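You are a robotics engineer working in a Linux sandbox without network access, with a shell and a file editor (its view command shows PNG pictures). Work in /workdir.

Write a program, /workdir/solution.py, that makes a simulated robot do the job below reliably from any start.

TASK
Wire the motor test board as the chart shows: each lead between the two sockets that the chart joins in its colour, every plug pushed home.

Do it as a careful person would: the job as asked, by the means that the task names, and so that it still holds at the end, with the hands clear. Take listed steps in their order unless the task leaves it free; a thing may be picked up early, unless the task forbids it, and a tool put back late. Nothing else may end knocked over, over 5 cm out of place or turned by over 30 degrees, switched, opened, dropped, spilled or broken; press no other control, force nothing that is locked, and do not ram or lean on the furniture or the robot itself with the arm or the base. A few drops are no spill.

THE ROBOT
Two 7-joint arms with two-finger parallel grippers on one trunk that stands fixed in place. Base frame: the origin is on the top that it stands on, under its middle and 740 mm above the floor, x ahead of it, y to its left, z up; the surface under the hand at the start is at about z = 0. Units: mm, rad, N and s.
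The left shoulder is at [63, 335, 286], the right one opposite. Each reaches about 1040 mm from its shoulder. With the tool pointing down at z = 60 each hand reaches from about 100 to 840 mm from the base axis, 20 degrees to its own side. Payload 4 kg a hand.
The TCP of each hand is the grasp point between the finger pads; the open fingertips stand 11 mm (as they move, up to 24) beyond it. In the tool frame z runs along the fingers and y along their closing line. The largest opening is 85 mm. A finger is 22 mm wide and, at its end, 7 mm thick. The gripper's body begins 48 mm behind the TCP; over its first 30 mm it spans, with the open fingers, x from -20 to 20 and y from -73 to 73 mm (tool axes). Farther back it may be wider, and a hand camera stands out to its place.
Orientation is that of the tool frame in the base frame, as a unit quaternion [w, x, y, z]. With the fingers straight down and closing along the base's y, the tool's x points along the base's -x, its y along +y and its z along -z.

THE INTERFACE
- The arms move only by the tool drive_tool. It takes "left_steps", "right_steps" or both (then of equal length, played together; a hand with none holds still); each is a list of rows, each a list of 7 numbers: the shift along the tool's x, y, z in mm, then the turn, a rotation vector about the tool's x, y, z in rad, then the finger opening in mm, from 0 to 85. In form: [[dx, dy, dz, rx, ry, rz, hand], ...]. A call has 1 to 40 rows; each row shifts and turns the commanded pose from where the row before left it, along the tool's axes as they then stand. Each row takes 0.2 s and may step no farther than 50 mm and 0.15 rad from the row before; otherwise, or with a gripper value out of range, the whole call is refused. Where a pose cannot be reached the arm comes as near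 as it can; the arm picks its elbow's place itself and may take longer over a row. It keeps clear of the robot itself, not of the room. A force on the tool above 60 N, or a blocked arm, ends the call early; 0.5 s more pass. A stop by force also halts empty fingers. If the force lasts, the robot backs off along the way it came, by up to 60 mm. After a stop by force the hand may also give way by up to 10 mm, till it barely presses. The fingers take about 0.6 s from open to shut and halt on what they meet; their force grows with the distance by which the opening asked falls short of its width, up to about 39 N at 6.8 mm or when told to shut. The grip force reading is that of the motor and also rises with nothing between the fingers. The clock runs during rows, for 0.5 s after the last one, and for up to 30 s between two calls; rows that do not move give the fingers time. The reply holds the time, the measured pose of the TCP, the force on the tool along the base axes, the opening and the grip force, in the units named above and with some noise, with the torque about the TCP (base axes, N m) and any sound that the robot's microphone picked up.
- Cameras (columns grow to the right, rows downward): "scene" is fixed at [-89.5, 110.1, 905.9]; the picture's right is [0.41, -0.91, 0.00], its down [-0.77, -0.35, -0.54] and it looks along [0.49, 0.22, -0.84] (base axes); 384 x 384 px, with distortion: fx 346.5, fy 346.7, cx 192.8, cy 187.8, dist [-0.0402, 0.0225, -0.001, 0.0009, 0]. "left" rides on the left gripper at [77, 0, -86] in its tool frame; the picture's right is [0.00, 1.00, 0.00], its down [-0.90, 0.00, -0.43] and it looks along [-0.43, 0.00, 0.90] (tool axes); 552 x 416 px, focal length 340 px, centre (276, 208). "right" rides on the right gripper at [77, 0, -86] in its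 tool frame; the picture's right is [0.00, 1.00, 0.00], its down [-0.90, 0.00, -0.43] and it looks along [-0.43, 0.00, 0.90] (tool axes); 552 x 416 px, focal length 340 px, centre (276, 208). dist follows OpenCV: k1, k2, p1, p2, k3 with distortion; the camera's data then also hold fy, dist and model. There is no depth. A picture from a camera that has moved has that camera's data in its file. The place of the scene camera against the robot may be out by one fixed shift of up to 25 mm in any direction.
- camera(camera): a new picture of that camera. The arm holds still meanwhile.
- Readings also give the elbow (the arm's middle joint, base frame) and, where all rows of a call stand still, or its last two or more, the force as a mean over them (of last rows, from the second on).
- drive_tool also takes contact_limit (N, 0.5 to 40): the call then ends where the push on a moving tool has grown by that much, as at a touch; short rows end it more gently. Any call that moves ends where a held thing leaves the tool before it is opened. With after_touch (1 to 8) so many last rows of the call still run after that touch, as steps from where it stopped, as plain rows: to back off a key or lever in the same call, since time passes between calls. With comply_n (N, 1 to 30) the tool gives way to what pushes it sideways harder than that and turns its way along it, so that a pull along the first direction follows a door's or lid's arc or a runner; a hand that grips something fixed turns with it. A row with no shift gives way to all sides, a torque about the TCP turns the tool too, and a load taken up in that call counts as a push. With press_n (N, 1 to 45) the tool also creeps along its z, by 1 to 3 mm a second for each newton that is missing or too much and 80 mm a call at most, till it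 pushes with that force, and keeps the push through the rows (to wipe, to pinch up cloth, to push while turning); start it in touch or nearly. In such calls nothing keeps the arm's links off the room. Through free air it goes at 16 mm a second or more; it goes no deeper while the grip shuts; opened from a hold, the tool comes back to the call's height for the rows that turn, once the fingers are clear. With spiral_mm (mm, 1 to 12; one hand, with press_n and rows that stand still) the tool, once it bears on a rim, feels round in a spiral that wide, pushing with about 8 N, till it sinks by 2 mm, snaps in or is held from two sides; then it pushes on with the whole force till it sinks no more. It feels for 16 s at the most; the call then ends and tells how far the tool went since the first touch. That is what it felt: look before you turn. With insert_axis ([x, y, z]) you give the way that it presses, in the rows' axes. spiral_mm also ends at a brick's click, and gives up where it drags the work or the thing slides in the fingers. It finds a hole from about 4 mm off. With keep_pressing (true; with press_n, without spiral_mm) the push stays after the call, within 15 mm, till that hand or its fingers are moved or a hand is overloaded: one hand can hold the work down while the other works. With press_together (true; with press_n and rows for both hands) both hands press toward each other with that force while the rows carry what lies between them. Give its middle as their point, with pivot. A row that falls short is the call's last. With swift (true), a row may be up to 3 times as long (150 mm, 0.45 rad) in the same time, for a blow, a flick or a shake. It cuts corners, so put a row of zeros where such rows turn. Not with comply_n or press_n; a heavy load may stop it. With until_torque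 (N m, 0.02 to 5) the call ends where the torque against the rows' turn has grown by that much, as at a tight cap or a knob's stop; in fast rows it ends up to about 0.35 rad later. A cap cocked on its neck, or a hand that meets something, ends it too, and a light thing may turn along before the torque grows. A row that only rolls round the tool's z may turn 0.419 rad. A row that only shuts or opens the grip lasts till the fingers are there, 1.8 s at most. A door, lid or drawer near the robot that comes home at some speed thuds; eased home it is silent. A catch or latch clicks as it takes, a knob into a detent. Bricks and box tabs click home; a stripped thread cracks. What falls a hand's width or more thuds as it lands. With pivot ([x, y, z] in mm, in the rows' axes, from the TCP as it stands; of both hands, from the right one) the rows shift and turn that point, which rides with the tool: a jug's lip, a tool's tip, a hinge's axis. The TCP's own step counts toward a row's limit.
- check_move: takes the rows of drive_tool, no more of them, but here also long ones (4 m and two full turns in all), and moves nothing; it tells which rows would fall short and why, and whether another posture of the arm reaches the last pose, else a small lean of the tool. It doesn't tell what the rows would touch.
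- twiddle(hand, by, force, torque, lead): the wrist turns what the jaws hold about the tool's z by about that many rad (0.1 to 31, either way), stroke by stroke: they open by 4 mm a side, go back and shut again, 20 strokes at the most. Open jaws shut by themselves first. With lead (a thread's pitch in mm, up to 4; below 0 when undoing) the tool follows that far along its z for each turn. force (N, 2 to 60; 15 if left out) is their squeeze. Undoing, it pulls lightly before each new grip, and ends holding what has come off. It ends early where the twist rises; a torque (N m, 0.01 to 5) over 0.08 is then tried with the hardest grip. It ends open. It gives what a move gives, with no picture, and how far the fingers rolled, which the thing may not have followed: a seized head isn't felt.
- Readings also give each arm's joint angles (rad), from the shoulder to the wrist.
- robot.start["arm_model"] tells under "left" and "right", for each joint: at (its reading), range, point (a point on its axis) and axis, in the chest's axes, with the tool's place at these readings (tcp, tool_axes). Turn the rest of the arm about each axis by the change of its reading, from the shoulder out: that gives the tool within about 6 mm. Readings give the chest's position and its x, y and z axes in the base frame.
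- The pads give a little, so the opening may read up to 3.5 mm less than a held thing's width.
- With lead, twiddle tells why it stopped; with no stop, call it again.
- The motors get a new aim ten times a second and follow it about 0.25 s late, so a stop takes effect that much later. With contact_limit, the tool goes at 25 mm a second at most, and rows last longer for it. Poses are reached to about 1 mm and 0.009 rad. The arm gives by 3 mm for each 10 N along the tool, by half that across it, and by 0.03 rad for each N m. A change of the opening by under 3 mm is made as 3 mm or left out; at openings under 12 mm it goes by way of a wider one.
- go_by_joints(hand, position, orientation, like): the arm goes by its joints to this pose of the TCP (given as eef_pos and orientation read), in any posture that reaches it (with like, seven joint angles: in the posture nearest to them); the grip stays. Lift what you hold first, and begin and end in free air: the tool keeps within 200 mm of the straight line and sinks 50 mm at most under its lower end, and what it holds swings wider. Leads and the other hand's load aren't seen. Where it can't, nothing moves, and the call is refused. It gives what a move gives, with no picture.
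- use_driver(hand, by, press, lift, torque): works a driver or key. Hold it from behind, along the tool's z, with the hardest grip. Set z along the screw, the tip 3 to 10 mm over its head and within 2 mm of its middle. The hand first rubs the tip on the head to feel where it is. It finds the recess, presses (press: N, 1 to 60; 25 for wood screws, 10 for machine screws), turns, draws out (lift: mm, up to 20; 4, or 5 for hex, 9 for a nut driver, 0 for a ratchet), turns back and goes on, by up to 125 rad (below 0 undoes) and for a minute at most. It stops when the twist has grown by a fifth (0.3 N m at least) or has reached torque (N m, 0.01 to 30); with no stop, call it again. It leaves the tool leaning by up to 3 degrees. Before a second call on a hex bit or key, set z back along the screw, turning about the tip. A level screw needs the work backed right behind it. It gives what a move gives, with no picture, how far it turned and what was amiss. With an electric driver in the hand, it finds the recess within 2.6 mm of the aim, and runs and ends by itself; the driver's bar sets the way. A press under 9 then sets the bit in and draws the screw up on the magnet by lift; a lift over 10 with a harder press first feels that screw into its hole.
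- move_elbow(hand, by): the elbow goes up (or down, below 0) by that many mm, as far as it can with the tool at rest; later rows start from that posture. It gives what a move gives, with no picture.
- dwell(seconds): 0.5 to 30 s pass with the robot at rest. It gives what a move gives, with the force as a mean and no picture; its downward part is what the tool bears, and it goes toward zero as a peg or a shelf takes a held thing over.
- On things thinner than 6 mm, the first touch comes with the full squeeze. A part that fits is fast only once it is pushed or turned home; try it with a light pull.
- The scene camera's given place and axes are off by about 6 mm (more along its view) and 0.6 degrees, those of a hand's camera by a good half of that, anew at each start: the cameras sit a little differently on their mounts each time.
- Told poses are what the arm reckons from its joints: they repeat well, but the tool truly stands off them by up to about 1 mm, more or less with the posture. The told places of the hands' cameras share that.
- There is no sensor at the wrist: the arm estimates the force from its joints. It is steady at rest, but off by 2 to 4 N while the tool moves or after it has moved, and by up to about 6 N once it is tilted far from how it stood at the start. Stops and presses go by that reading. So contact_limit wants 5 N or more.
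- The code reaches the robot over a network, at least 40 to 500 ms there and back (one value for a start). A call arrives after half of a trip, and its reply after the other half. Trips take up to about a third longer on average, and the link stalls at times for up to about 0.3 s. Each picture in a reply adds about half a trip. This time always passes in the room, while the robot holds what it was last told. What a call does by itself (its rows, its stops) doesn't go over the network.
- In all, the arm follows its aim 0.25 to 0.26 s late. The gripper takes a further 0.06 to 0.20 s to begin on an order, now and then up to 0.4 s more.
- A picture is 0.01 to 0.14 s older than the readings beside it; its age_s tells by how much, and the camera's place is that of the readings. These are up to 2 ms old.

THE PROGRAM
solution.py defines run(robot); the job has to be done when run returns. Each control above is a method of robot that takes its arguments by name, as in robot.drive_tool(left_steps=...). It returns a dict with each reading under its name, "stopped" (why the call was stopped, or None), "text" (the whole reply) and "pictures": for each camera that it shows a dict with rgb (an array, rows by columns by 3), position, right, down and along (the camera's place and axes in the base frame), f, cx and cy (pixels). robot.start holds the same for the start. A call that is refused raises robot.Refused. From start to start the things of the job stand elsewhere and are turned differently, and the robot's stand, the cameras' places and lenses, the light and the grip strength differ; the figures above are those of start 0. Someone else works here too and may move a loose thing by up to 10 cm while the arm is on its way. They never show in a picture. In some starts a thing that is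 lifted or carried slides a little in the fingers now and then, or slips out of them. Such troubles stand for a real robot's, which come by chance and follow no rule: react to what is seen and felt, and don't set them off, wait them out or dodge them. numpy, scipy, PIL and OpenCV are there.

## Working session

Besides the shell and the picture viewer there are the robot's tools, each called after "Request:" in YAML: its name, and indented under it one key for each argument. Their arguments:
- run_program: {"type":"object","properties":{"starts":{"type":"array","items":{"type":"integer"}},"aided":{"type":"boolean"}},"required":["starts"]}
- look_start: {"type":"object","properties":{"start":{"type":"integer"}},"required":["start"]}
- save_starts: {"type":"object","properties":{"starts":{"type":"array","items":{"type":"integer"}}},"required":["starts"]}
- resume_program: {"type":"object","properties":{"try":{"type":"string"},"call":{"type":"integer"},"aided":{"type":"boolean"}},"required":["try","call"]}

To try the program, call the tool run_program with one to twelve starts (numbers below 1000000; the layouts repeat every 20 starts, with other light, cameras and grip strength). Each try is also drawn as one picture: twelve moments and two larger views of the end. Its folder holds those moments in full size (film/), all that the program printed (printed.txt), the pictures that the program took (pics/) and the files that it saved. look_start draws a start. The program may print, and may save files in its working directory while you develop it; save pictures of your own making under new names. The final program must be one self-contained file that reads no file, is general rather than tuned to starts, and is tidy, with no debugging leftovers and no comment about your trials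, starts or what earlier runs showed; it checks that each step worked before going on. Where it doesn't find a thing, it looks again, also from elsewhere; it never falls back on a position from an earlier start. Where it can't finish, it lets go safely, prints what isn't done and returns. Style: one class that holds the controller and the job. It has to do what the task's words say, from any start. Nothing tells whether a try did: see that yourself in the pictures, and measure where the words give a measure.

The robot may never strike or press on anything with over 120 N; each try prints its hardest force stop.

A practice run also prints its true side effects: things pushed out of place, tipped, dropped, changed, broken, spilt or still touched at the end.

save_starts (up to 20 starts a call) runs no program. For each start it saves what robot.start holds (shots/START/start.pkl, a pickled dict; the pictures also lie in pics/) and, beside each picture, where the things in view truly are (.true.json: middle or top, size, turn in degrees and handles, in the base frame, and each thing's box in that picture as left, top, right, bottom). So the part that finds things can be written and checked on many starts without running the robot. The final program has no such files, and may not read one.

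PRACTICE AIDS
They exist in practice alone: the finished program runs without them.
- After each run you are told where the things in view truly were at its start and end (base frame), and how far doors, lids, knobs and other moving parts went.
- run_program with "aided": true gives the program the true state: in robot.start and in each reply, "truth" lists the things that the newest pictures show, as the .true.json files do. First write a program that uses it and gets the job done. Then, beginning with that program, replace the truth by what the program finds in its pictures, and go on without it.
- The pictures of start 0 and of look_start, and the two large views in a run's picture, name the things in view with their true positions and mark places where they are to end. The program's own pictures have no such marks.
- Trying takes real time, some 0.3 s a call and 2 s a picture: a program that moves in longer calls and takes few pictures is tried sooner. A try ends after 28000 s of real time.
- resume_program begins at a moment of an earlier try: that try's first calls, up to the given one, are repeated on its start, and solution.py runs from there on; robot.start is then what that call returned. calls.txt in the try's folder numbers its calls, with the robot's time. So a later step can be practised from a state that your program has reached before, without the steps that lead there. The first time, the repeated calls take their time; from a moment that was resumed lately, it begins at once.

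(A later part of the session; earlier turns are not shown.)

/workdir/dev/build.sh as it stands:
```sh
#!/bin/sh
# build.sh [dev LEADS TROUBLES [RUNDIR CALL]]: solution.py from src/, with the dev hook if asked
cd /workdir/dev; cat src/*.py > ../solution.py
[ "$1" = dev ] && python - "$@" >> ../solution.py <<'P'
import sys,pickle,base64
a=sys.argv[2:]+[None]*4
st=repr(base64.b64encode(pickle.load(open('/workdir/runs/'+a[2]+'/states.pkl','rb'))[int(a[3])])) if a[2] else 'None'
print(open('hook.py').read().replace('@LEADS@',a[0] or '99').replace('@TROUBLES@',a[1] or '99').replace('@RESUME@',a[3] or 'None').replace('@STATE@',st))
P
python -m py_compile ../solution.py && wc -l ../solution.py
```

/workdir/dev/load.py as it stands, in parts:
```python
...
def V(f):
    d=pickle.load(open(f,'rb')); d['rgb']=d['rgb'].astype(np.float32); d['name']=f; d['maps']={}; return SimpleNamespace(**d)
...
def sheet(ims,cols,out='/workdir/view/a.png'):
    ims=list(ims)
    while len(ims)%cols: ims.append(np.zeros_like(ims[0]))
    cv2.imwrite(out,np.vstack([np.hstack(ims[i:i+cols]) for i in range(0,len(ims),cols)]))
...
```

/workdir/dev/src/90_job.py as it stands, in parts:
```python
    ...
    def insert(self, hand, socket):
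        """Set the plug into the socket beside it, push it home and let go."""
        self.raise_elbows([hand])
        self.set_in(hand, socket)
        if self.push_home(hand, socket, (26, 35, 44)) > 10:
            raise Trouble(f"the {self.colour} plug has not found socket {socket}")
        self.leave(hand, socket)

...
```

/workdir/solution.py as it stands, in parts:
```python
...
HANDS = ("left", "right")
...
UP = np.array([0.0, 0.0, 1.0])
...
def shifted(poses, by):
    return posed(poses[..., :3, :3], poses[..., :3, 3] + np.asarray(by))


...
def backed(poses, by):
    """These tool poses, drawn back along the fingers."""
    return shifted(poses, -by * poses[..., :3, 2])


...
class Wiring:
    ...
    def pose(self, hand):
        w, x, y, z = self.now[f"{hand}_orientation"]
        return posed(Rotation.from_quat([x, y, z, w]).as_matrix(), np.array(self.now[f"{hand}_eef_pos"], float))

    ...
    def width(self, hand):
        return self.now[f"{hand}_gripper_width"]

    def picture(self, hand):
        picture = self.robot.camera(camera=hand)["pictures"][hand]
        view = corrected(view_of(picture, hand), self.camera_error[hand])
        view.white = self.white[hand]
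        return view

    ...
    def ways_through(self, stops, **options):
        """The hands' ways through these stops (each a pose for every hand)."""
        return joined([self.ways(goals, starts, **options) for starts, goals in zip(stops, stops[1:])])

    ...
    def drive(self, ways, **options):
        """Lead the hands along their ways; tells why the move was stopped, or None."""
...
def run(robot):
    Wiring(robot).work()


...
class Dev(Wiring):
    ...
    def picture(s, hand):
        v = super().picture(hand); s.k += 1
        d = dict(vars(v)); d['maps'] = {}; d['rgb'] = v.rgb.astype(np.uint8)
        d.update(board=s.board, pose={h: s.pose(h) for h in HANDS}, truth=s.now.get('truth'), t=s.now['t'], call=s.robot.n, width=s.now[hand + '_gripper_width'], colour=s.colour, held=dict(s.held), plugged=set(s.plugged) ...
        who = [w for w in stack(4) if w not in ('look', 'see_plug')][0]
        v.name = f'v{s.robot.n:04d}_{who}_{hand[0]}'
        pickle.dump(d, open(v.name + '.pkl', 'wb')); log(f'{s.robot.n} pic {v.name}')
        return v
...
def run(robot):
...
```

```bash
cd /workdir/runs; grep -ho "heard[^/]*" 016_start*/log.txt | sort | uniq -c | sort -rn | head; grep -n -A28 "plug_first.*\|insert" 016_start20/log.txt | grep -v "pic \|board shift" | sed -n 1,60p | cut -c1-260
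```

```text
     93 heard: snap
     13 heard: snap 
      1 heard: thud
      1 heard: pop, thud 
      1 heard: pop 
      1 heard: pop
98:78 t=172  carry<plug_first l=9 r=9 | [436.8 386.8 301.5] F[-0.5  3.1 -1.2] w12.1 | [459.1 306.9 185.4] F[-2.9 -0.9 -0.6] w12.1
100-   check_hold sup0.46 at [438.5 380.4 281.8] pin [ -5.   17.1 -54.5] ERR [-0.8  0.3 -0.1] tilt 18/19
101-   hold left [-1.3 -0.6 20.8] slant 33.1 ok=True
103-   check_hold sup0.61 at [461.1 319.4 167.8] pin [ -0.6  -2.8 -57.2] ERR [0.1 0.3 0.8] tilt 3/3
104-   hold right [-1.4  0.2 21.6] slant 34.8 ok=True
105:81 t=175  plug_first<attempt r=8 l=8 | [437.3 385.2 185.8] F[ 0.4  3.2 -0.3] w12.1 | [459.8 303.2  82.8] F[-1.9 -1.8  1.4] w12.1
106-82 t=176  hover<set_in r=1 | [459.9 304.3  80. ] F[-1.5 -1.9  0.8] w12.1
108-   check_hold sup0.63 at [462.2 318.   62.9] pin [ -0.1   0.  -57.3] ERR [ 0.2  0.  -0.1] tilt 0/1
109-   hold right [-1.7  0.1 22. ] slant 34.7 ok=True
111-84 t=178  hover<set_in r=1 | [459.7 304.3  80.2] F[-1.9 -1.6  1.2] w12.1
112:85 t=180  set_in<insert r=6 contact_limit=6 | [459.9 305.1  71.9] F[-2.  -2.5  4.1] w12.1
113-86 t=190  press<set_in r=6 press_n=15 spiral_mm=6 | [460.3 305.9  66.4] F[-4.   1.   1.1] w12.1 STOP stopped in row 6 (right hand): it sank and bears again, or is held from two sides; the commanded pos TXT the right tool went since the first touch: [0.5, 0
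114-87 t=192  press<push_home r=6 press_n=26 | [460.7 306.3  65.7] F[-11.2 -12.1  25.2] w12.1
117-   proud 5.2 sup0.00 at [462.1 318.1  49.2] pin [ -0.   -0.  -57.3] ERR [-0.9 -0.9  0.2] tilt 0/3
118-89 t=195  press<push_home r=6 press_n=35 | [460.9 308.1  61.7] F[-12.7 -12.   31.9] w12.1
121-   proud 5.5 sup0.00 at [462.1 318.1  49.5] pin [ -0.   -0.  -57.3] ERR [-0.9 -0.9  0.5] tilt 0/4
122-91 t=197  press<push_home r=6 press_n=44 | [461.  309.5  56.1] F[-13.8 -16.7  44.2] w12.1
125-   proud 2.2 sup0.00 at [462.1 318.1  46.2] pin [ -0.   -0.  -57.3] ERR [-0.9 -0.9  0.2] tilt 0/2
126-93 t=199  grip<leave r=1 | [460.9 309.5  56.1] F[-2.8 -1.   1.9] w18.7
129-   proud 2.2 sup0.00 at [462.1 318.1  46.2] pin [ -0.   -0.  -57.3] ERR [-0.9 -0.9  0.2] tilt 0/2
130:95 t=202  leave<insert r=10 | [445.3 223.2 144.8] F[-1.6  0.1 -1. ] w18.7
131:96 t=203  leave<insert r=1 | [445.6 223.4 177.8] F[-2.9 -0.6 -0.1] w18.7
132-== 96 advance red held=['left'] plugged=['3']
134-   check_hold sup0.58 at [439.2 378.6 166.4] pin [ -5.7  17.4 -54.3] ERR [-0.1 -0.5 -0.5] tilt 19/20
135-   hold left [-1.7 -0.3 21.2] slant 33.3 ok=True
136-98 t=208  travel<rest r=18 | [ 360.4 -163.7  355.8] F[-1.3  1.4 -1.1] w18.7
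137-99 t=214  plug_second<attempt l=27 | [456.7 240.   83.2] F[ 1.9  4.  -2.5] w12.1
138-100 t=216  hover<set_in l=2 | [456.8 230.3  79.5] F[ 0.8  3.7 -1.9] w12.1
140-   check_hold sup0.53 at [460.4 217.5  62.7] pin [ -0.3   0.6 -57.3] ERR [-0.6 -1.5 -0.3] tilt 1/1
141-   hold left [-1.9 -0.7 21.3] slant 33.8 ok=True
143-102 t=217  hover<set_in l=1 | [455.8 231.4  79.3] F[ 0.5  3.3 -1.8] w12.1
144:103 t=219  set_in<insert l=6 contact_limit=6 | [456.8 229.7  70.6] F[1.1 2.5 1.9] w12.1
145-104 t=221  press<push_home l=6 press_n=26 | [456.8 230.1  60.1] F[ 0.   3.7 20.1] w12.1 TXT heard: snap
148-   proud -0.2 sup0.00 at [460.6 217.7  43.8] pin [ -0.   -0.  -57.3] ERR [-0.4 -0.3 -0.2] tilt 0/0
149-106 t=223  grip<leave l=1 | [456.7 230.2  60.1] F[ 1.1  3.9 -1.9] w18.7
152-   proud 0.0 sup0.00 at [460.6 217.7  44. ] pin [ -0.   -0.  -57.3] ERR [-0.4 -0.3  0. ] tilt 0/0
153:108 t=227  leave<insert l=10 | [429.2 310.6 175.4] F[ 1.1  3.1 -2.8] w18.7
154:109 t=228  leave<insert l=1 | [430.  310.1 184. ] F[ 0.8  3.6 -1.5] w18.7
155-110 t=232  travel<rest l=19 | [ 59.5 735.6 356.9] F[-1.   2.7  0.6] w18.7
156-== 110 advance red held=[] plugged=['3', 'HIGH']
157-111 t=237  travel<look r=18 | [368.8 189.8 217.7] F[-0.4 -0.3 -0.5] w85.1
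160-113 t=242  travel<rest r=18 | [ 358.4 -164.1  354.9] F[-1.5  0.4 -0.9] w85.1
161-114 t=247  travel<look l=18 | [397.  316.1 223. ] F[ 0.5  3.2 -0.9] w85.1
164-116 t=250  travel<look l=7 | [514.9 337.9 220.3] F[ 0.2  4.1 -1.3] w85.1
167-   closer 3 home (np.float64(1.2566370614359172), np.float64(1.0))
168-118 t=252  travel<look l=3 | [480.4 384.2 191.3] F[ 1.9  0.7 -1.7] w85.1
171-120 t=257  travel<rest l=16 | [ 60.8 737.5 355.5] F[0.1 1.4 0.8] w85.1
172-121 t=261  travel<look r=16 | [391.9 293.6 190. ] F[-1.6  0.9 -0.3] w85.1
175-   inspect 3:1.2 HIGH:-0.5 191
176-== 122 advance yellow held=[] plugged=['3', 'HIGH']
177-123 t=269  travel<rest r=16 | [ 358.9 -163.4  356.4] F[-2.5  1.  -0.4] w85.1
178-124 t=276  travel<pinch l=28 | [672.6 216.7 177.7] F[ 0.9  2.1 -2.4] w85.1
180-126 t=278  travel<pinch l=3 | [673.8 219.5  73.2] F[ 0.8  2.1 -1.8] w29.5
181-127 t=280 move_elbow raise_elbows<travel hand=left by=26.0896933483034 | [673.8 219.5  73.3] F[ 0.8  1.9 -1.7] w29.5
--
239:167 t=346  carry<plug_first l=12 r=12 | [486.4 379.6 279.5] F[-0.3  0.5 -2.6] w12.1 | [437.2 281.7 185. ] F[-2.6 -0.5  0.3] w12.1
241-   check_hold sup0.47 at [481.5 372.5 259.4] pin [  8.4  15.  -54.7] ERR [-1.   0.3 -0.5] tilt 17/18
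242-   hold left [-2.9 -0.6 21.7] slant 32.8 ok=True
244-   check_hold sup0.58 at [437.2 294.3 168.4] pin [ -0.4  -1.1 -57.3] ERR [0.1 0.2 0.4] tilt 1/2
245-   hold right [-1.9  0.1 20.7] slant 32.9 ok=True
```

```bash
cd /workdir/dev; export OMP_NUM_THREADS=1; cat t_press.py; cat t_press2.py; python t_press2.py 016_start20 016_start22 016_start27 | head -70
```

```text
from load import *
import re
for run in sys.argv[1:]:
    L=open(f'/workdir/runs/{run}/log.txt').read().split('\n'); o=[]
    for i,l in enumerate(L):
        if 'press<set_in' in l: o.append('S'+('*' if 'snap' in l else ''))
        if 'set_in<' in l and 'contact' in l: o.append('|')
        if 'press<push_home' in l:
            n=int(l.split()[0]); f=glob.glob(f'/workdir/runs/{run}/v{n+1:04d}_*.pkl')
            if not f: continue
            v=V(f[0]); F=np.array(re.search(r'F\[(.*?)\]',l)[1].split(),float); az=azimuth_of(v.pose[v.hand]); G=yawed(-az)@F
            p=[x for x in L[i:i+5] if 'proud' in x][0].split()[1]
            o.append(f"{G[2]:.0f}({G[0]:.0f},{G[1]:.0f})"+('*' if 'snap' in l else f'p{p}'))
    print(run[4:],' '.join(o))
from load import *
import re
pos=lambda l:np.array(re.search(r'\| \[(.*?)\]',l)[1].split(),float)
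for run in sys.argv[1:]:
    L=open(f'/workdir/runs/{run}/log.txt').read().split('\n'); o=[]
    for i,l in enumerate(L):
        if 'set_in<' in l and 'contact' in l:
            F=np.array(re.search(r'F\[(.*?)\]',l)[1].split(),float)
            s=f"{pos(L[i-1])[2]-pos(l)[2]-5:.1f}{'!' if 'STOP' in l else ''}/{F[2]:.0f}"
            if 'spiral' in L[i+1]:
                m=re.search(r'touch: \[(.*?)\]',L[i+1]); g=np.array(m[1].split(','),float) if m else np.zeros(3)
                s+=f" S{length(g[:2]):.1f}"
            o.append(s)
    print(run[4:],' | '.join(o))
start20 3.3/4 S1.0 | 3.7/2 | 4.8/4 | 4.8/1 | 4.8/4 | 0.1!/2 S1.4 | 4.3/4 S0.4 | 5.4/1 | 4.4/2 | 4.1/5 | 3.9/4 S1.1 | 1.3!/-1 S0.1 | 1.4!/1 S2.0 | 1.7!/3 S0.4 | 4.2/0
start22 2.7!/-1 S0.3 | 5.1/3 | 4.2/4 S0.3 | 1.0!/1 S1.1 | 4.0/3 | 4.3!/2 | 3.8!/2 S0.8 | 4.2!/-0 | 4.5/2 | 4.0!/3 | 5.4/2 | 4.0/3 | 4.2/4 | 5.7/1
start27 4.0/4 | 3.3/7 S0.1 | 2.5!/2 S0.6 | 4.5/8 S0.7 | 5.4/4 | 3.4/4 S1.1 | 4.9/3 | 4.0/5 | 4.7/4 | 4.4/3 | 5.7/4 | 4.7/4 S1.0 | 0.6!/1 S1.7 | 0.8!/0 S2.0 | 0.8!/2 S1.3 | 5.7/3 | 0.3!/1 S2.5
```

```bash
cd /workdir/dev; export OMP_NUM_THREADS=1; python t_press.py 016_start20 016_start22 016_start27 016_start9 016_start5 016_start6 016_start24; grep -h "spiral" ../runs/016_start20/log.txt | head -3 | cut -c1-500
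```

```text
start20 | S 25(14,-9)p5.2 32(14,-10)p5.5 44(19,-11)p2.2 | 20(3,-1)* | 25(8,-7)* | 26(2,8)* | 25(4,-7)* | S* 27(3,-6)p0.2 | S* 26(11,-9)p0.0 | 26(-0,8)* 31(0,7)p0.8 | 26(4,4)* | 24(5,-7)* | S 25(16,-5)p5.2 32(18,-8)p5.2 1(2,-1)p3.2 | S 27(-3,8)* 43(2,14)* | S 25(13,-13)p13.2 | S 25(9,-13)p3.8 34(14,-17)* | 25(-1,6)*
start22 | S* 26(5,3)p-0.5 | 27(-0,3)* | S 26(7,-6)* | S 27(3,4)* | 25(3,-4)* | 25(2,-5)* | S 26(1,-7)* 33(3,-8)p1.0 | 25(0,5)* | 25(0,2)* | 18(-2,-2)* | 27(-2,1)* | 25(-0,-8)* | 25(7,-7)* | 25(2,2)*
start27 | 26(4,1)p5.5 29(2,1)* | S 25(-2,-4)p3.8 35(-3,-7)* | S 25(3,-1)* | S 20(1,-3)* | 24(2,-1)* | S 26(3,3)* | 27(1,-2)* | 25(1,2)* | 25(2,2)* | 26(1,1)* | 25(-2,-1)* | S 27(5,-1)* | S 19(0,1)* | S* 25(-1,1)p-1.0 | S* 27(5,-0)p0.8 | 26(0,4)* | S* 26(3,-1)p0.0
start9 | 25(9,-3)* | 22(-2,3)* | 25(6,-5)* | 25(-2,4)* | 24(5,-5)* | S 27(1,-11)p4.0 34(-1,-12)* | S 24(5,-6)* | S 23(-1,6)* | 23(-4,1)* | 25(5,-4)* | S 21(8,-2)* | 26(-4,5)* | 24(9,-6)* | 26(-5,4)*
start5 | 26(-1,0)* | S 26(-6,-5)* | 19(-2,-1)* | 26(-2,-6)* | 25(4,5)* | 25(1,-1)p4.2 33(4,-1)* | 16(-1,-1)* | 19(1,1)* | S 25(5,2)* | 22(-2,-2)* | S 23(3,-3)* | S 24(-1,5)* | 19(-2,1)p0.0 34(-1,2)* | S 23(1,-3)*
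start6 | 22(-0,-0)* | S 26(-5,-8)p3.8 35(-6,-11)* | 26(-4,4)* | 27(-5,-6)* | 27(3,5)* | 24(1,1)* | S 23(1,0)* 32(1,-0)p0.0 | S 27(3,3)* 34(4,4)p-0.5 | 28(2,5)* | 25(1,-1)p4.5 36(-1,-1)* | 23(-1,1)* | S 28(-8,-4)* | 26(-0,-1)* | 22(-1,1)*
start24 | S 23(2,-8)* | 26(-4,2)* | 18(3,3)* | S* 27(-6,-4)p0.2 | 26(5,5)* | S 24(5,-2)p1.8 35(6,-3)* | S 25(2,-0)* | 26(2,5)* 31(2,5)p7.0 44(3,7)p6.5 | S 25(4,6)* | S 26(-0,-3)* | 24(-0,6)* | 25(-5,-2)p1.8 34(-7,-3)* | 27(0,2)* | S 26(-5,1)*
86 t=190  press<set_in r=6 press_n=15 spiral_mm=6 | [460.3 305.9  66.4] F[-4.   1.   1.1] w12.1 STOP stopped in row 6 (right hand): it sank and bears again, or is held from two sides; the commanded pos TXT the right tool went since the first touch: [0.5, 0.9, -4.9]
271 t=533  press<set_in l=6 press_n=15 spiral_mm=6 | [424.  179.2  60.7] F[-1.5  0.5  3.7] w12.1 STOP stopped in row 6 (left hand): it sank and bears again, or is held from two sides; the commanded pose TXT the left tool went since the first touch: [0.8, 1.2, -14.2] / heard: snap
337 t=663  press<set_in r=6 press_n=15 spiral_mm=6 | [416.3 252.3  60.5] F[-1.7 -0.5  1.1] w12.1 STOP stopped in row 6 (right hand): it sank and bears again, or is held from two sides; the commanded pos TXT the right tool went since the first touch: [0.3, -0.3, -5.4] / heard: snap
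```

```bash
cd /workdir/runs; f(){ awk -v a=$2 -v b=$3 '{n=$1; if($1=="==")n=$2; if(n+0>0)c=n+0; if(c>=a&&c<=b)print}' $1/log.txt | grep -v " pic \|board shift\|check_hold" | cut -c1-230; }; f 016_start22 321 350; echo; f 016_start22 416 450; echo; f 016_start27 646 680; cat /workdir/dev/t_seat.py
```

```text
321 t=640  take<attempt l=5 r=5 | [368.5 252.6 319.5] F[ 1.4  2.2 -0.2] w12.0 | [368.7 111.3 320.6] F[ 0.1  2.2 -0.7] w12.0
== 321 advance white held=['left', 'right'] plugged=['2', '3', 'B', 'HIGH', 'MED', 'RUN']
   column [-7.1 -7.1  0. ]
322 t=643  carry<plug_first l=6 r=6 | [330.8 262.6 278.1] F[ 0.6  1.1 -1.9] w12.0 | [311.2 151.5 184.7] F[0.2 0.1 0.4] w12.0
   hold left [-2.1  0.4 22.7] slant 33.0 ok=True
   hold right [-2.  -0.5 20.9] slant 36.1 ok=True
325 t=646  plug_first<attempt r=8 l=8 | [327.4 259.6 162.3] F[-0.7  2.  -2.4] w12.0 | [303.5 142.3  82.2] F[-0.9  0.7  1.2] w12.0
326 t=647  hover<set_in r=2 | [310.8 149.2  79.2] F[-0.5  0.5  0.5] w12.0
   hold right [-2.2 -0.3 21.5] slant 36.1 ok=True
328 t=649  hover<set_in r=1 | [310.3 150.1  79.8] F[-0.6  0.4  0. ] w12.0
329 t=651  set_in<insert r=6 contact_limit=6 | [310.1 150.5  71. ] F[0.3 1.5 1.9] w12.0 STOP stopped in row 6 (right hand): the force on the tool changed by as much as was asked; the commanded 
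330 t=668  press<set_in r=6 press_n=15 spiral_mm=6 | [310.8 149.7  65. ] F[-4.7  1.5  9.8] w12.0 TXT the right tool went since the first touch: [0.5, -0.6, -5.0]
331 t=670  press<push_home r=6 press_n=26 | [310.7 149.5  60.6] F[-6.4 -2.8 25.6] w12.0 TXT heard: snap
   proud 4.0 sup0.00 at [307.  162.7  48. ] pin [ -0.   -0.  -57.3] ERR [ 0.  -0.3  4. ] tilt 0/1
333 t=673  press<push_home r=6 press_n=35 | [310.7 149.3  60.5] F[-6.8 -5.2 33.4] w12.0
   proud 1.0 sup0.00 at [307.  162.7  45. ] pin [ -0.   -0.  -57.3] ERR [ 0.  -0.3  1. ] tilt 0/1
335 t=676  grip<leave r=1 | [310.5 149.3  60.5] F[0.1 1.7 0.5] w18.8
   proud 0.8 sup0.00 at [307.  162.7  44.8] pin [ -0.   -0.  -57.3] ERR [ 0.  -0.3  0.8] tilt 0/1
337 t=679  leave<insert r=10 | [300.5 113.2  81.6] F[1.6 2.6 1.8] w18.8 STOP stopped in row 7 (right hand): the force on the tool passed its limit at 69 N (the readings are from TXT stops so far: 1, the hardest at 69 N
!! TROUBLE a move was stopped: stopped in row 7 (right hand): the force on the tool passed its limit at 69 N (the readings are from after the stop); the commanded pose is now the measured one
338 t=680  rise<regroup r=2 | [296.7 114.1 101.8] F[-1.2  0.4 -0.8] w19.2 TXT stops so far: 1, the hardest at 69 N
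== 338 advance white held=['left'] plugged=['1', '2', '3', 'B', 'HIGH', 'MED', 'RUN']
   hold left [-2.2  0.3 23.1] slant 33.0 ok=True
340 t=686  travel<rest r=21 | [306.4 -93.8 355.1] F[-0.8  0.1 -0.9] w19.2 TXT stops so far: 1, the hardest at 69 N
341 t=691  plug_second<attempt l=19 | [420.3 179.7  84.4] F[ 2.   1.5 -2.3] w12.0 TXT stops so far: 1, the hardest at 69 N
342 t=692  hover<set_in l=1 | [420.5 179.6  81.5] F[ 0.1  0.5 -3.1] w12.0 TXT stops so far: 1, the hardest at 69 N
   hold left [-2.1  0.6 22.5] slant 33.5 ok=True
344 t=694  hover<set_in l=1 | [420.6 179.2  80.2] F[-0.4  0.2 -2.7] w12.0 TXT stops so far: 1, the hardest at 69 N
345 t=696  set_in<insert l=6 contact_limit=6 | [420.4 178.7  71. ] F[-0.8 -0.9 -0.2] w12.0 STOP stopped in row 6 (left hand): the force on the tool changed by as much as was asked; the commanded p TXT stops so far: 1, the hardest 
346 t=698  press<push_home l=6 press_n=26 | [420.3 179.   61. ] F[-3.8  3.3 24.8] w12.0 TXT heard: snap / stops so far: 1, the hardest at 69 N
   proud -0.2 sup0.00 at [411.7 168.2  43.8] pin [ -0.   -0.  -57.3] ERR [-0.3  0.2 -0.2] tilt 0/1
348 t=700  grip<leave l=1 | [420.2 179.1  60.9] F[-0.1  1.  -0.7] w18.8 TXT stops so far: 1, the hardest at 69 N
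   proud 0.0 sup0.00 at [411.7 168.2  44. ] pin [ -0.   -0.  -57.3] ERR [-0.3  0.2  0. ] tilt 0/1
350 t=704  leave<insert l=10 | [474.6 242.5 175.2] F[ 0.4  0.9 -1.6] w18.8 TXT stops so far: 1, the hardest at 69 N

416 t=834  take<attempt l=5 r=5 | [387.5 136.5 319.1] F[-0.8  1.1 -0.2] w12.0 | [351.2   2.  320.4] F[-1.   1.8 -0.3] w12.0 TXT stops so far: 1, the hardest at 69 N
== 416 advance green held=['right', 'left'] plugged=['1', '2', '3', 'B', 'HIGH', 'LOW', 'MED', 'RUN']
   column [ 11.5 -27.7   0. ]
417 t=837  carry<plug_first l=6 r=6 | [278.6 133.9 186.4] F[0.9 1.8 0.7] w12.0 | [238.7  33.2 280.8] F[-0.1  0.8 -0.5] w12.0 TXT stops so far: 1, the hardest at 69 N
   hold left [-1.1  0.5 20.5] slant 34.6 ok=True
   hold right [-1.8 -0.8 22. ] slant 32.9 ok=True
420 t=841  plug_first<attempt l=10 r=10 | [291.2 105.4  82.5] F[ 1.4 -0.9 -3.6] w12.0 | [245.9  18.4 166.2] F[-0.4  1.6  0.3] w12.0 TXT stops so far: 1, the hardest at 69 N
421 t=843  hover<set_in l=6 | [281.  133.9  79.4] F[ 0.7  0.5 -2.2] w12.0 TXT stops so far: 1, the hardest at 69 N
   hold left [-1.1  0.3 21.3] slant 34.8 ok=True
423 t=844  hover<set_in l=1 | [280.4 132.4  79.2] F[ 0.6  0.5 -2. ] w12.0 TXT stops so far: 1, the hardest at 69 N
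424 t=846  set_in<insert l=6 contact_limit=6 | [279.5 132.7  69.7] F[-1.1 -1.3  2.2] w12.0 TXT stops so far: 1, the hardest at 69 N
425 t=848  press<push_home l=6 press_n=26 | [279.5 132.7  59.7] F[-0.7  1.7 24.9] w12.0 TXT heard: snap / stops so far: 1, the hardest at 69 N
   proud 0.5 sup0.00 at [270.2 126.   44.5] pin [ -0.   -0.  -57.3] ERR [0] tilt -
427 t=850  grip<leave l=1 | [279.7 132.4  59.9] F[ 2.1 -0.5  0.4] w18.4 TXT stops so far: 1, the hardest at 69 N
   proud 0.0 sup0.00 at [270.2 126.   44. ] pin [ -0.   -0.  -57.3] ERR [0] tilt -
429 t=854  leave<insert l=10 | [315.2 151.1 142.1] F[ -7.3 -11.3 -13.2] w18.4 STOP stopped in row 10 (left hand): the force on the tool passed its limit at 82 N (the readings are from TXT stops so far: 2, the hardest at 82 N
!! TROUBLE a move was stopped: stopped in row 10 (left hand): the force on the tool passed its limit at 82 N (the readings are from after the stop); the commanded pose is now the measured one
== 429 advance green held=['right'] plugged=['1', '2', '3', 'A', 'B', 'HIGH', 'LOW', 'MED', 'RUN']
   hold right [-2.6 -0.5 22.4] slant 31.7 ok=True
431 t=857  travel<rest l=23 | [307.9 135.5 160. ] F[ -1.8 -11.6 -19.3] w18.0 STOP stopped in row 3 (left hand): the force on the tool passed its limit at 73 N (the readings are from  TXT stops so far: 3, the hardest at 82 N
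!! TROUBLE a move was stopped: stopped in row 3 (left hand): the force on the tool passed its limit at 73 N (the readings are from after the stop); the commanded pose is now the measured one
== 431 advance green held=['right'] plugged=['1', '2', '3', 'A', 'B', 'HIGH', 'LOW', 'MED', 'RUN']
   hold right [-2.6 -0.5 22.4] slant 31.0 ok=True
433 t=859  travel<rest l=21 | [311.  130.5 162. ] F[ -3.5  -9.4 -18.5] w19.2 STOP stopped in row 3 (left hand): the force on the tool passed its limit at 73 N (the readings are from  TXT stops so far: 4, the hardest at 82 N
!! TROUBLE a move was stopped: stopped in row 3 (left hand): the force on the tool passed its limit at 73 N (the readings are from after the stop); the commanded pose is now the measured one
== 433 advance green held=['right'] plugged=['1', '2', '3', 'A', 'B', 'HIGH', 'LOW', 'MED', 'RUN']
   hold right [-2.6 -0.5 22.5] slant 30.6 ok=True
435 t=861  travel<rest l=22 | [309.3 127.8 175.8] F[ 1.1 -0.4 -0.5] w19.6 STOP stopped in row 2 (left hand): the force on the tool passed its limit at 72 N (the readings are from  TXT stops so far: 5, the hardest at 82 N
!! TROUBLE a move was stopped: stopped in row 2 (left hand): the force on the tool passed its limit at 72 N (the readings are from after the stop); the commanded pose is now the measured one
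== 435 advance green held=['right'] plugged=['1', '2', '3', 'A', 'B', 'HIGH', 'LOW', 'MED', 'RUN']
   hold right [-2.6 -0.6 22.3] slant 30.3 ok=True
437 t=868  travel<rest l=21 | [169.  719.8 357.4] F[ 0.6  0.3 -2.5] w19.6 TXT stops so far: 5, the hardest at 82 N
438 t=872  plug_second<attempt r=15 | [300.6  41.6  84. ] F[-0.6  0.6  0.9] w12.0 TXT stops so far: 5, the hardest at 82 N
439 t=873  hover<set_in r=1 | [300.2  42.2  81.5] F[-0.9 -0.1  0.4] w12.0 TXT stops so far: 5, the hardest at 82 N
   hold right [-1.9  0.1 21.7] slant 30.3 ok=True
441 t=875  hover<set_in r=1 | [300.4  43.2  80.4] F[-1.2  0.5  1.2] w12.0 TXT stops so far: 5, the hardest at 82 N
442 t=877  set_in<insert r=6 contact_limit=6 | [300.6  44.2  71.4] F[0.5 1.4 2.8] w12.0 STOP stopped in row 6 (right hand): the force on the tool changed by as much as was asked; the commanded  TXT stops so far: 5, the hardest at 
443 t=879  press<push_home r=6 press_n=26 | [300.4  43.9  61.5] F[-2.6  1.1 18.4] w12.0 TXT heard: snap / stops so far: 5, the hardest at 82 N
   proud -1.0 sup0.00 at [298.4  55.2  43. ] pin [ -0.   -0.  -57.3] ERR [0] tilt -
445 t=881  grip<leave r=1 | [300.4  43.8  61.4] F[-1.6  1.5  1.1] w18.8 TXT stops so far: 5, the hardest at 82 N
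   proud -0.2 sup0.00 at [298.4  55.2  43.8] pin [ -0.   -0.  -57.3] ERR [0] tilt -
447 t=884  leave<insert r=10 | [314.2 -32.  182.7] F[-0.9  3.5 -1. ] w18.8 TXT stops so far: 5, the hardest at 82 N
448 t=886  leave<insert r=1 | [313.5 -32.  189.6] F[-0.7  2.6 -1.4] w18.8 TXT stops so far: 5, the hardest at 82 N
449 t=890  travel<rest r=18 | [305.1 -93.7 356. ] F[-0.9  0.9 -0.8] w18.8 TXT stops so far: 5, the hardest at 82 N
== 449 advance green held=[] plugged=['1', '2', '3', 'A', 'B', 'HIGH', 'LOW', 'MED', 'RUN', 'START']
450 t=895  travel<look r=17 | [263.7  84.3 218.3] F[-0.7  1.4  0.8] w85.2 TXT stops so far: 5, the hardest at 82 N

646 t=1335  leave<insert l=1 | [337.4 118.6 187. ] F[ 0.3 -2.2 -0.8] w18.9
== 646 advance brown held=['right'] plugged=['1', '2', '3', 'A', 'B', 'COM', 'HIGH', 'L', 'LOW', 'MED', 'N', 'RUN', 'START']
   hold right [-2.3  0.3 22.1] slant 33.0 ok=True
648 t=1341  travel<rest l=16 | [342.3 618.7 353.5] F[2.4 0.  2.4] w18.9
649 t=1345  plug_second<attempt r=16 | [240.   55.1  83.5] F[2.5 2.3 0.9] w12.1
650 t=1346  hover<set_in r=4 | [254.7  41.   79.9] F[ 0.8 -0.2  1.3] w12.1
   hold right [-2.3 -0.2 22.8] slant 33.2 ok=True
652 t=1348  hover<set_in r=1 | [253.5  40.8  80.9] F[0.4 1.  0. ] w12.1
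653 t=1350  set_in<insert r=6 contact_limit=6 | [253.   40.4  75.1] F[1.3 0.7 1.5] w12.1 STOP stopped in row 6 (right hand): the force on the tool changed by as much as was asked; the commanded 
654 t=1354  press<set_in r=6 press_n=15 spiral_mm=6 | [252.7  41.3  62.2] F[1.7 1.1 1.3] w12.1 STOP stopped in row 6 (right hand): it sank and bears again, or is held from two sides; the commanded pos TXT the right tool went since
655 t=1356  press<push_home r=6 press_n=26 | [252.9  41.2  60.8] F[ 2.4 -4.7 27.2] w12.1
   proud 0.8 sup0.00 at [247.5  52.7  44.8] pin [ -0.   -0.  -57.3] ERR [0.5 0.7 0.8] tilt 0/0
657 t=1358  grip<leave r=1 | [252.9  41.3  60.9] F[ 2.8 -0.3  2.9] w18.9
   proud 0.2 sup0.00 at [247.5  52.7  44.2] pin [ -0.   -0.  -57.3] ERR [0.5 0.7 0.2] tilt 0/0
659 t=1362  leave<insert r=10 | [262.4   1.8  94.6] F[ 2.1  4.5 -6.5] w14.8 STOP stopped in row 8 (right hand): the force on the tool passed its limit at 74 N (the readings are from TXT stops so far: 1, the hardest at 74 N
!! TROUBLE a move was stopped: stopped in row 8 (right hand): the force on the tool passed its limit at 74 N (the readings are from after the stop); the commanded pose is now the measured one
660 t=1363  rise<regroup r=1 | [259.2   3.7  99. ] F[ -0.4   5.2 -18.1] w18.0 TXT stops so far: 1, the hardest at 74 N
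== 660 advance brown held=[] plugged=['1', '2', '3', 'A', 'B', 'COM', 'HIGH', 'IN', 'L', 'LOW', 'MED', 'N', 'RUN', 'START']
661 t=1366  travel<look r=14 | [249.8  10.1 109. ] F[ -1.4   4.6 -14.2] w55.6 STOP stopped in row 3 (right hand): the force on the tool passed its limit at 80 N (the readings are from TXT stops so far: 2, the hardest at 80 N
!! TROUBLE a move was stopped: stopped in row 3 (right hand): the force on the tool passed its limit at 80 N (the readings are from after the stop); the commanded pose is now the measured one
== 661 advance brown held=[] plugged=['1', '2', '3', 'A', 'B', 'COM', 'HIGH', 'IN', 'L', 'LOW', 'MED', 'N', 'RUN', 'START']
662 t=1372  travel<look r=15 | [310.1 -96.3 233.8] F[1.8 0.4 1.9] w85.2 TXT heard: pop, thud / stops so far: 2, the hardest at 80 N
663 t=1374 go_by_joints settle<travel hand=right | [320.3 -96.5 221.4] F[1.2 0.  1.8] w85.2 TXT stops so far: 2, the hardest at 80 N
665 t=1384  travel<look r=36 | [252.  -23.8 219.5] F[ 1.8 -0.3 -0.6] w85.2 TXT stops so far: 2, the hardest at 80 N
667 t=1387  travel<rest l=6 | [162.4 721.6 355.6] F[ 1.1 -0.7 -0.6] w18.9 TXT stops so far: 2, the hardest at 80 N
668 t=1389  travel<look r=6 | [308.2  91.1 224.9] F[ 1.4 -1.  -1.1] w85.2 TXT stops so far: 2, the hardest at 80 N
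   closer A empty (np.float64(1.361356816555577), np.float64(-1.0))
670 t=1393  travel<look r=6 | [271.9  -4.2 190. ] F[ 1.2 -2.8 -1.6] w85.2 TXT stops so far: 2, the hardest at 80 N
672 t=1397  travel<rest l=3 | [ 59.6 735.9 355.9] F[ 2.7  0.4 -0.2] w18.9 TXT stops so far: 2, the hardest at 80 N
673 t=1400  travel<look r=11 | [246.2 -76.1 198.5] F[ 1.5 -0.9  0.4] w85.2 TXT stops so far: 2, the hardest at 80 N
   inspect 3:-0.8 HIGH:-0.5 2:0.0 MED:-0.2 B:-0.8 RUN:-1.0 1:0.2 LOW:0.5 START:-0.8 N:-0.8 COM:-0.8 L:-0.8 IN:-1.0 807
== 674 advance green held=[] plugged=['1', '2', '3', 'B', 'COM', 'HIGH', 'IN', 'L', 'LOW', 'MED', 'N', 'RUN', 'START']
675 t=1415  travel<regrip r=35 | [ 440.7 -160.7  185.8] F[1.7 1.2 1.4] w24.5 TXT stops so far: 2, the hardest at 80 N
676 t=1422  regrip<unplug r=30 contact_limit=12 | [ 381.1 -107.1   59.3] F[3.3 0.9 0.7] w24.5 TXT stops so far: 2, the hardest at 80 N
677 t=1423  grip<regrip r=1 | [ 381.  -107.5   59.6] F[ 1.9 -0.6  1.3] w12.1 TXT stops so far: 2, the hardest at 80 N
678 t=1427  unplug<attempt r=18 | [ 381.8 -107.3   93.3] F[ 1.4 -0.9  0.8] w12.1 TXT heard: pop / stops so far: 2, the hardest at 80 N
   hold right [-3.4 -0.4 20.7] slant 32.2 ok=True
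680 t=1432  rise<attempt r=22 | [ 381.2 -107.   314. ] F[1.8 1.4 0. ] w12.1 TXT stops so far: 2, the hardest at 80 N
== 680 advance green held=['right'] plugged=['1', '2', '3', 'B', 'COM', 'HIGH', 'IN', 'L', 'LOW', 'MED', 'N', 'RUN']
from load import *
for a in sys.argv[1:]:
    run,call,s=a.split(':'); j=restore(run,int(call)); j.held={}; p=j.plan
    print(a,'plan',p.hand,p.first,p.second,f'cost {p.cost:.1f} az {np.degrees(wrap(azimuth_of(p.poses[p.hand])-j.board[2])):.0f}')
    az=np.radians(np.arange(-180,180,20)); print('   az   ',*(f'{np.degrees(x):4.0f}' for x in az))
    for h in HANDS:
        P,c=j.seats(h,s,az+j.board[2]); k=crushing(j.cables,P)
        print('  ',h[0],'awk',*(f'{min(x,99):4.1f}' for x in c-k))
    print('   crush',*(f'{x:4.1f}' for x in k))
```

```bash
cd /workdir/dev; cat > exp.sh <<'E'
#!/bin/sh
# exp.sh RUNDIR ADVANCECALL FILE: dev build whose run() is replaced by the one in FILE (gets job)
cd /workdir/dev; ./build.sh dev 99 99 $1 $2 >/dev/null; cat $3 >> ../solution.py; cat >> ../solution.py <<'P'
Dev.wire = lambda s, colour: None
Dev.work = experiment
P
E
chmod +x exp.sh; cat > x_ret.py <<'E'

def experiment(s):
    hand = min(HANDS, key=lambda h: s.pose(h)[2, 3]); s.opening = {h: 0.0 if s.width(h) < 14 else 19.0 for h in HANDS}; s.held = {}
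    seat = s.pose(hand); back = backed(seat, 30)
    r = s.drive(s.ways_through([{hand: p} for p in (seat, back, shifted(back, 105 * UP))], step=10), contact_limit=12)
    print(hand, r, s.pose(hand)[:3, 3] - seat[:3, 3], s.now[hand + '_force']); s.picture(hand)
E
./exp.sh 016_start22 321 x_ret.py; sed -n 330,340p ../runs/016_start22/calls.txt | cut -c1-150
```

```text
330 668.5 s drive_tool
331 670.5 s drive_tool
332 670.8 s camera
333 673.1 s drive_tool
334 673.4 s camera
335 675.9 s drive_tool
336 676.2 s camera
337 678.7 s drive_tool
338 679.9 s drive_tool
339 680.2 s camera
340 686.4 s drive_tool
```

Request:
resume_program:
  try: "016_start22"
  call: 336
  aided: true

```text
start 22: the program ran to its end; ended at 679 s after 2 calls; force stops 0; side effects: white lead a is still touched; yellow lead is still touched; red lead is still touched; purple lead is still touched; picture: runs/017_start22/film.png
truly, at the start (base frame, mm): blue lead middle [450.0, 289.0, 3.0]; blue plug middle [363.0, 371.0, 6.0], turned 47.0 degrees; blue plug middle [537.0, 209.0, 6.0], turned 47.0 degrees; brown lead middle [455.0, 382.0, 3.0]; brown plug middle [351.0, 440.0, 6.0], turned 61.0 degrees; brown plug middle [559.0, 325.0, 6.0], turned 61.0 degrees; white lead middle [175.0, 99.0, 3.0]; white plug middle [129.0, 208.0, 6.0], turned 18.0 degrees; white plug middle [235.0, -3.0, 6.0], turned 32.0 degrees; yellow lead middle [557.0, 240.0, 3.0]; yellow plug middle [464.0, 314.0, 6.0], turned 52.0 degrees; yellow plug middle [651.0, 168.0, 6.0], turned 52.0 degrees; red lead middle [159.0, 38.0, 3.0]; red plug middle [78.0, 125.0, 6.0], turned 41.0 degrees; red plug middle [244.0, -46.0, 6.0], turned 46.0 degrees; green lead middle [577.0, 352.0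, 3.0]
truly, at the end (base frame, mm): blue lead middle [450.0, 289.0, 3.0]; blue plug middle [363.0, 371.0, 6.0], turned 47.0 degrees; blue plug middle [537.0, 209.0, 6.0], turned 47.0 degrees; brown lead middle [455.0, 382.0, 3.0]; brown plug middle [351.0, 440.0, 6.0], turned 61.0 degrees; brown plug middle [559.0, 325.0, 6.0], turned 61.0 degrees; white lead middle [307.0, 194.0, 143.0]; white plug middle [320.0, 249.0, 142.0], turned -40.0 degrees; white plug middle [307.0, 163.0, 41.0], turned 15.0 degrees; yellow lead middle [352.0, 152.0, 87.0]; yellow plug middle [384.0, 140.0, 41.0], turned -20.0 degrees; yellow plug middle [332.0, 187.0, 41.0], turned 9.0 degrees; red lead middle [371.0, 141.0, 91.0]; red plug middle [356.0, 111.0, 41.0], turned 101.0 degrees; red plug middle [357.0, 211.0, 41.0], turned 161.0 degrees; green lead middle [577.0, 352.0, 3.0]
right stopped in row 5 (right hand): the force on the tool changed by as much as was asked; the commanded pose now lies on the row's line, as far along as the tool got [  0.5 -15.3   1.9] [-2.9, 4.8, -0.6]
end t 678.8 wall 10 calls 323 plugged 6
```

```bash
cd /workdir/runs/017_start22; cat log.txt | cut -c1-400; ls . film pics; cat calls.txt | tail -3
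```

```text
322 t=679  experiment<<module> r=15 contact_limit=12 | [311.1 133.9  62.5] F[-2.9  4.8 -0.6] w18.4 STOP stopped in row 5 (right hand): the force on the tool changed by as much as was asked; the commanded 
323 pic v0323_experiment_r
.:
calls.txt
film
film.png
log.txt
pics
printed.txt
solution.py
state.pkl
v0323_experiment_r.pkl

film:
00_0s.png
01_26s.png
02_55s.png
03_102s.png
04_131s.png
05_167s.png
06_225s.png
07_281s.png
08_352s.png
09_467s.png
10_578s.png
11_679s.png

pics:
381_right.json
381_right.png
384_right.json
384_right.png
336 676.2 s camera
337 678.8 s drive_tool
338 679.1 s camera
```

View /workdir/runs/017_start22/film.png

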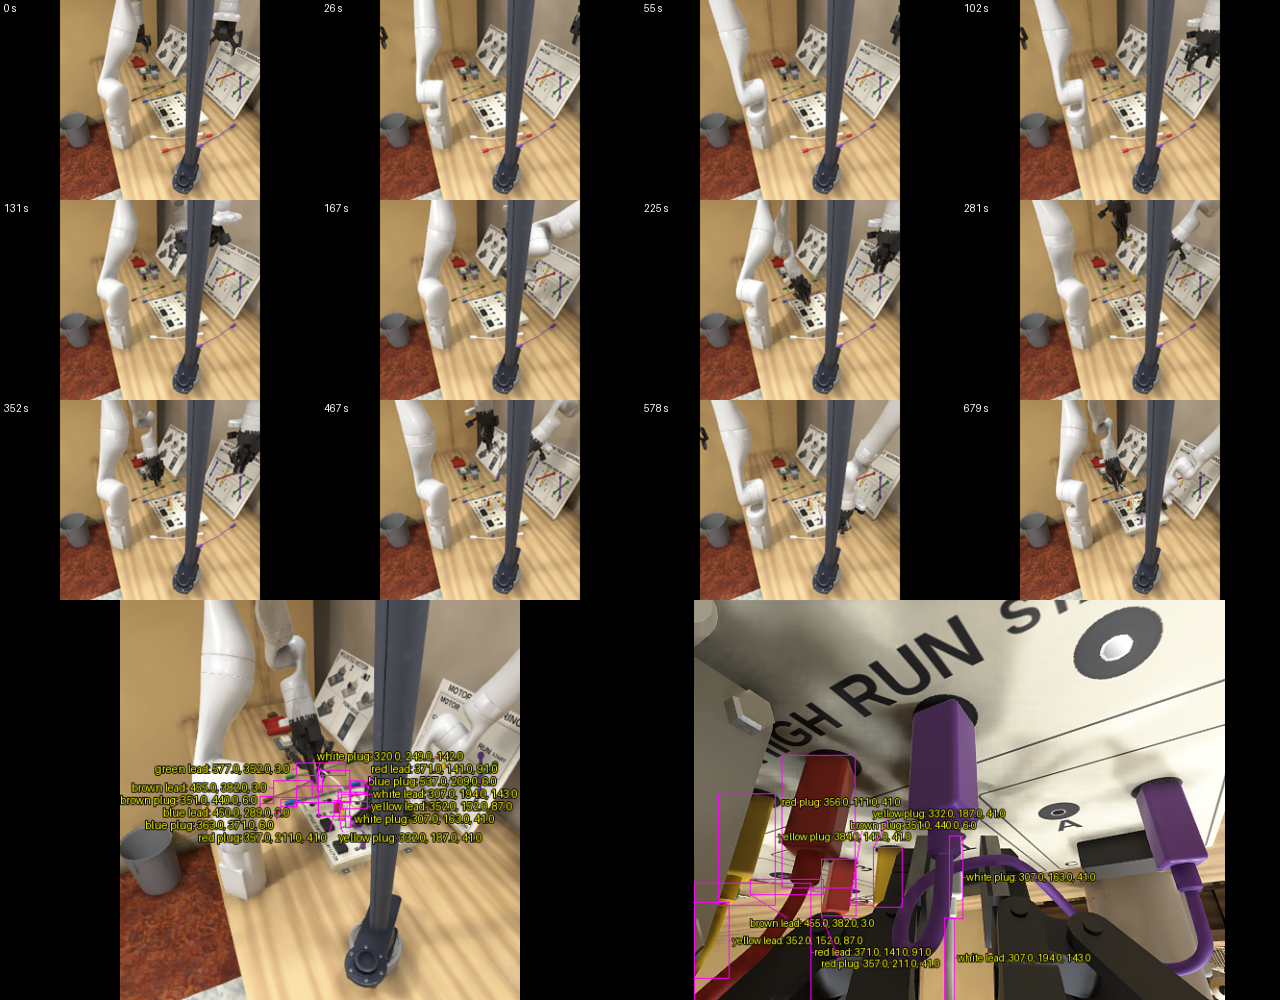

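```bash
cd /workdir/dev; export OMP_NUM_THREADS=1; cat > /tmp/v.py <<'E'
import sys; sys.path.insert(0,'/workdir/dev')
from load import *
fs=['016_start22/v0327_set_in_r','016_start22/v0336_leave_r','017_start22/v0323_experiment_r','016_start22/v0428_leave_l','016_start27/v0651_set_in_r','016_start27/v0658_leave_r']
sheet([V('/workdir/runs/'+f+'.pkl').rgb.astype(np.uint8)[...,::-1] for f in fs],3)
E
python /tmp/v.py
```

```text
(no output)
```

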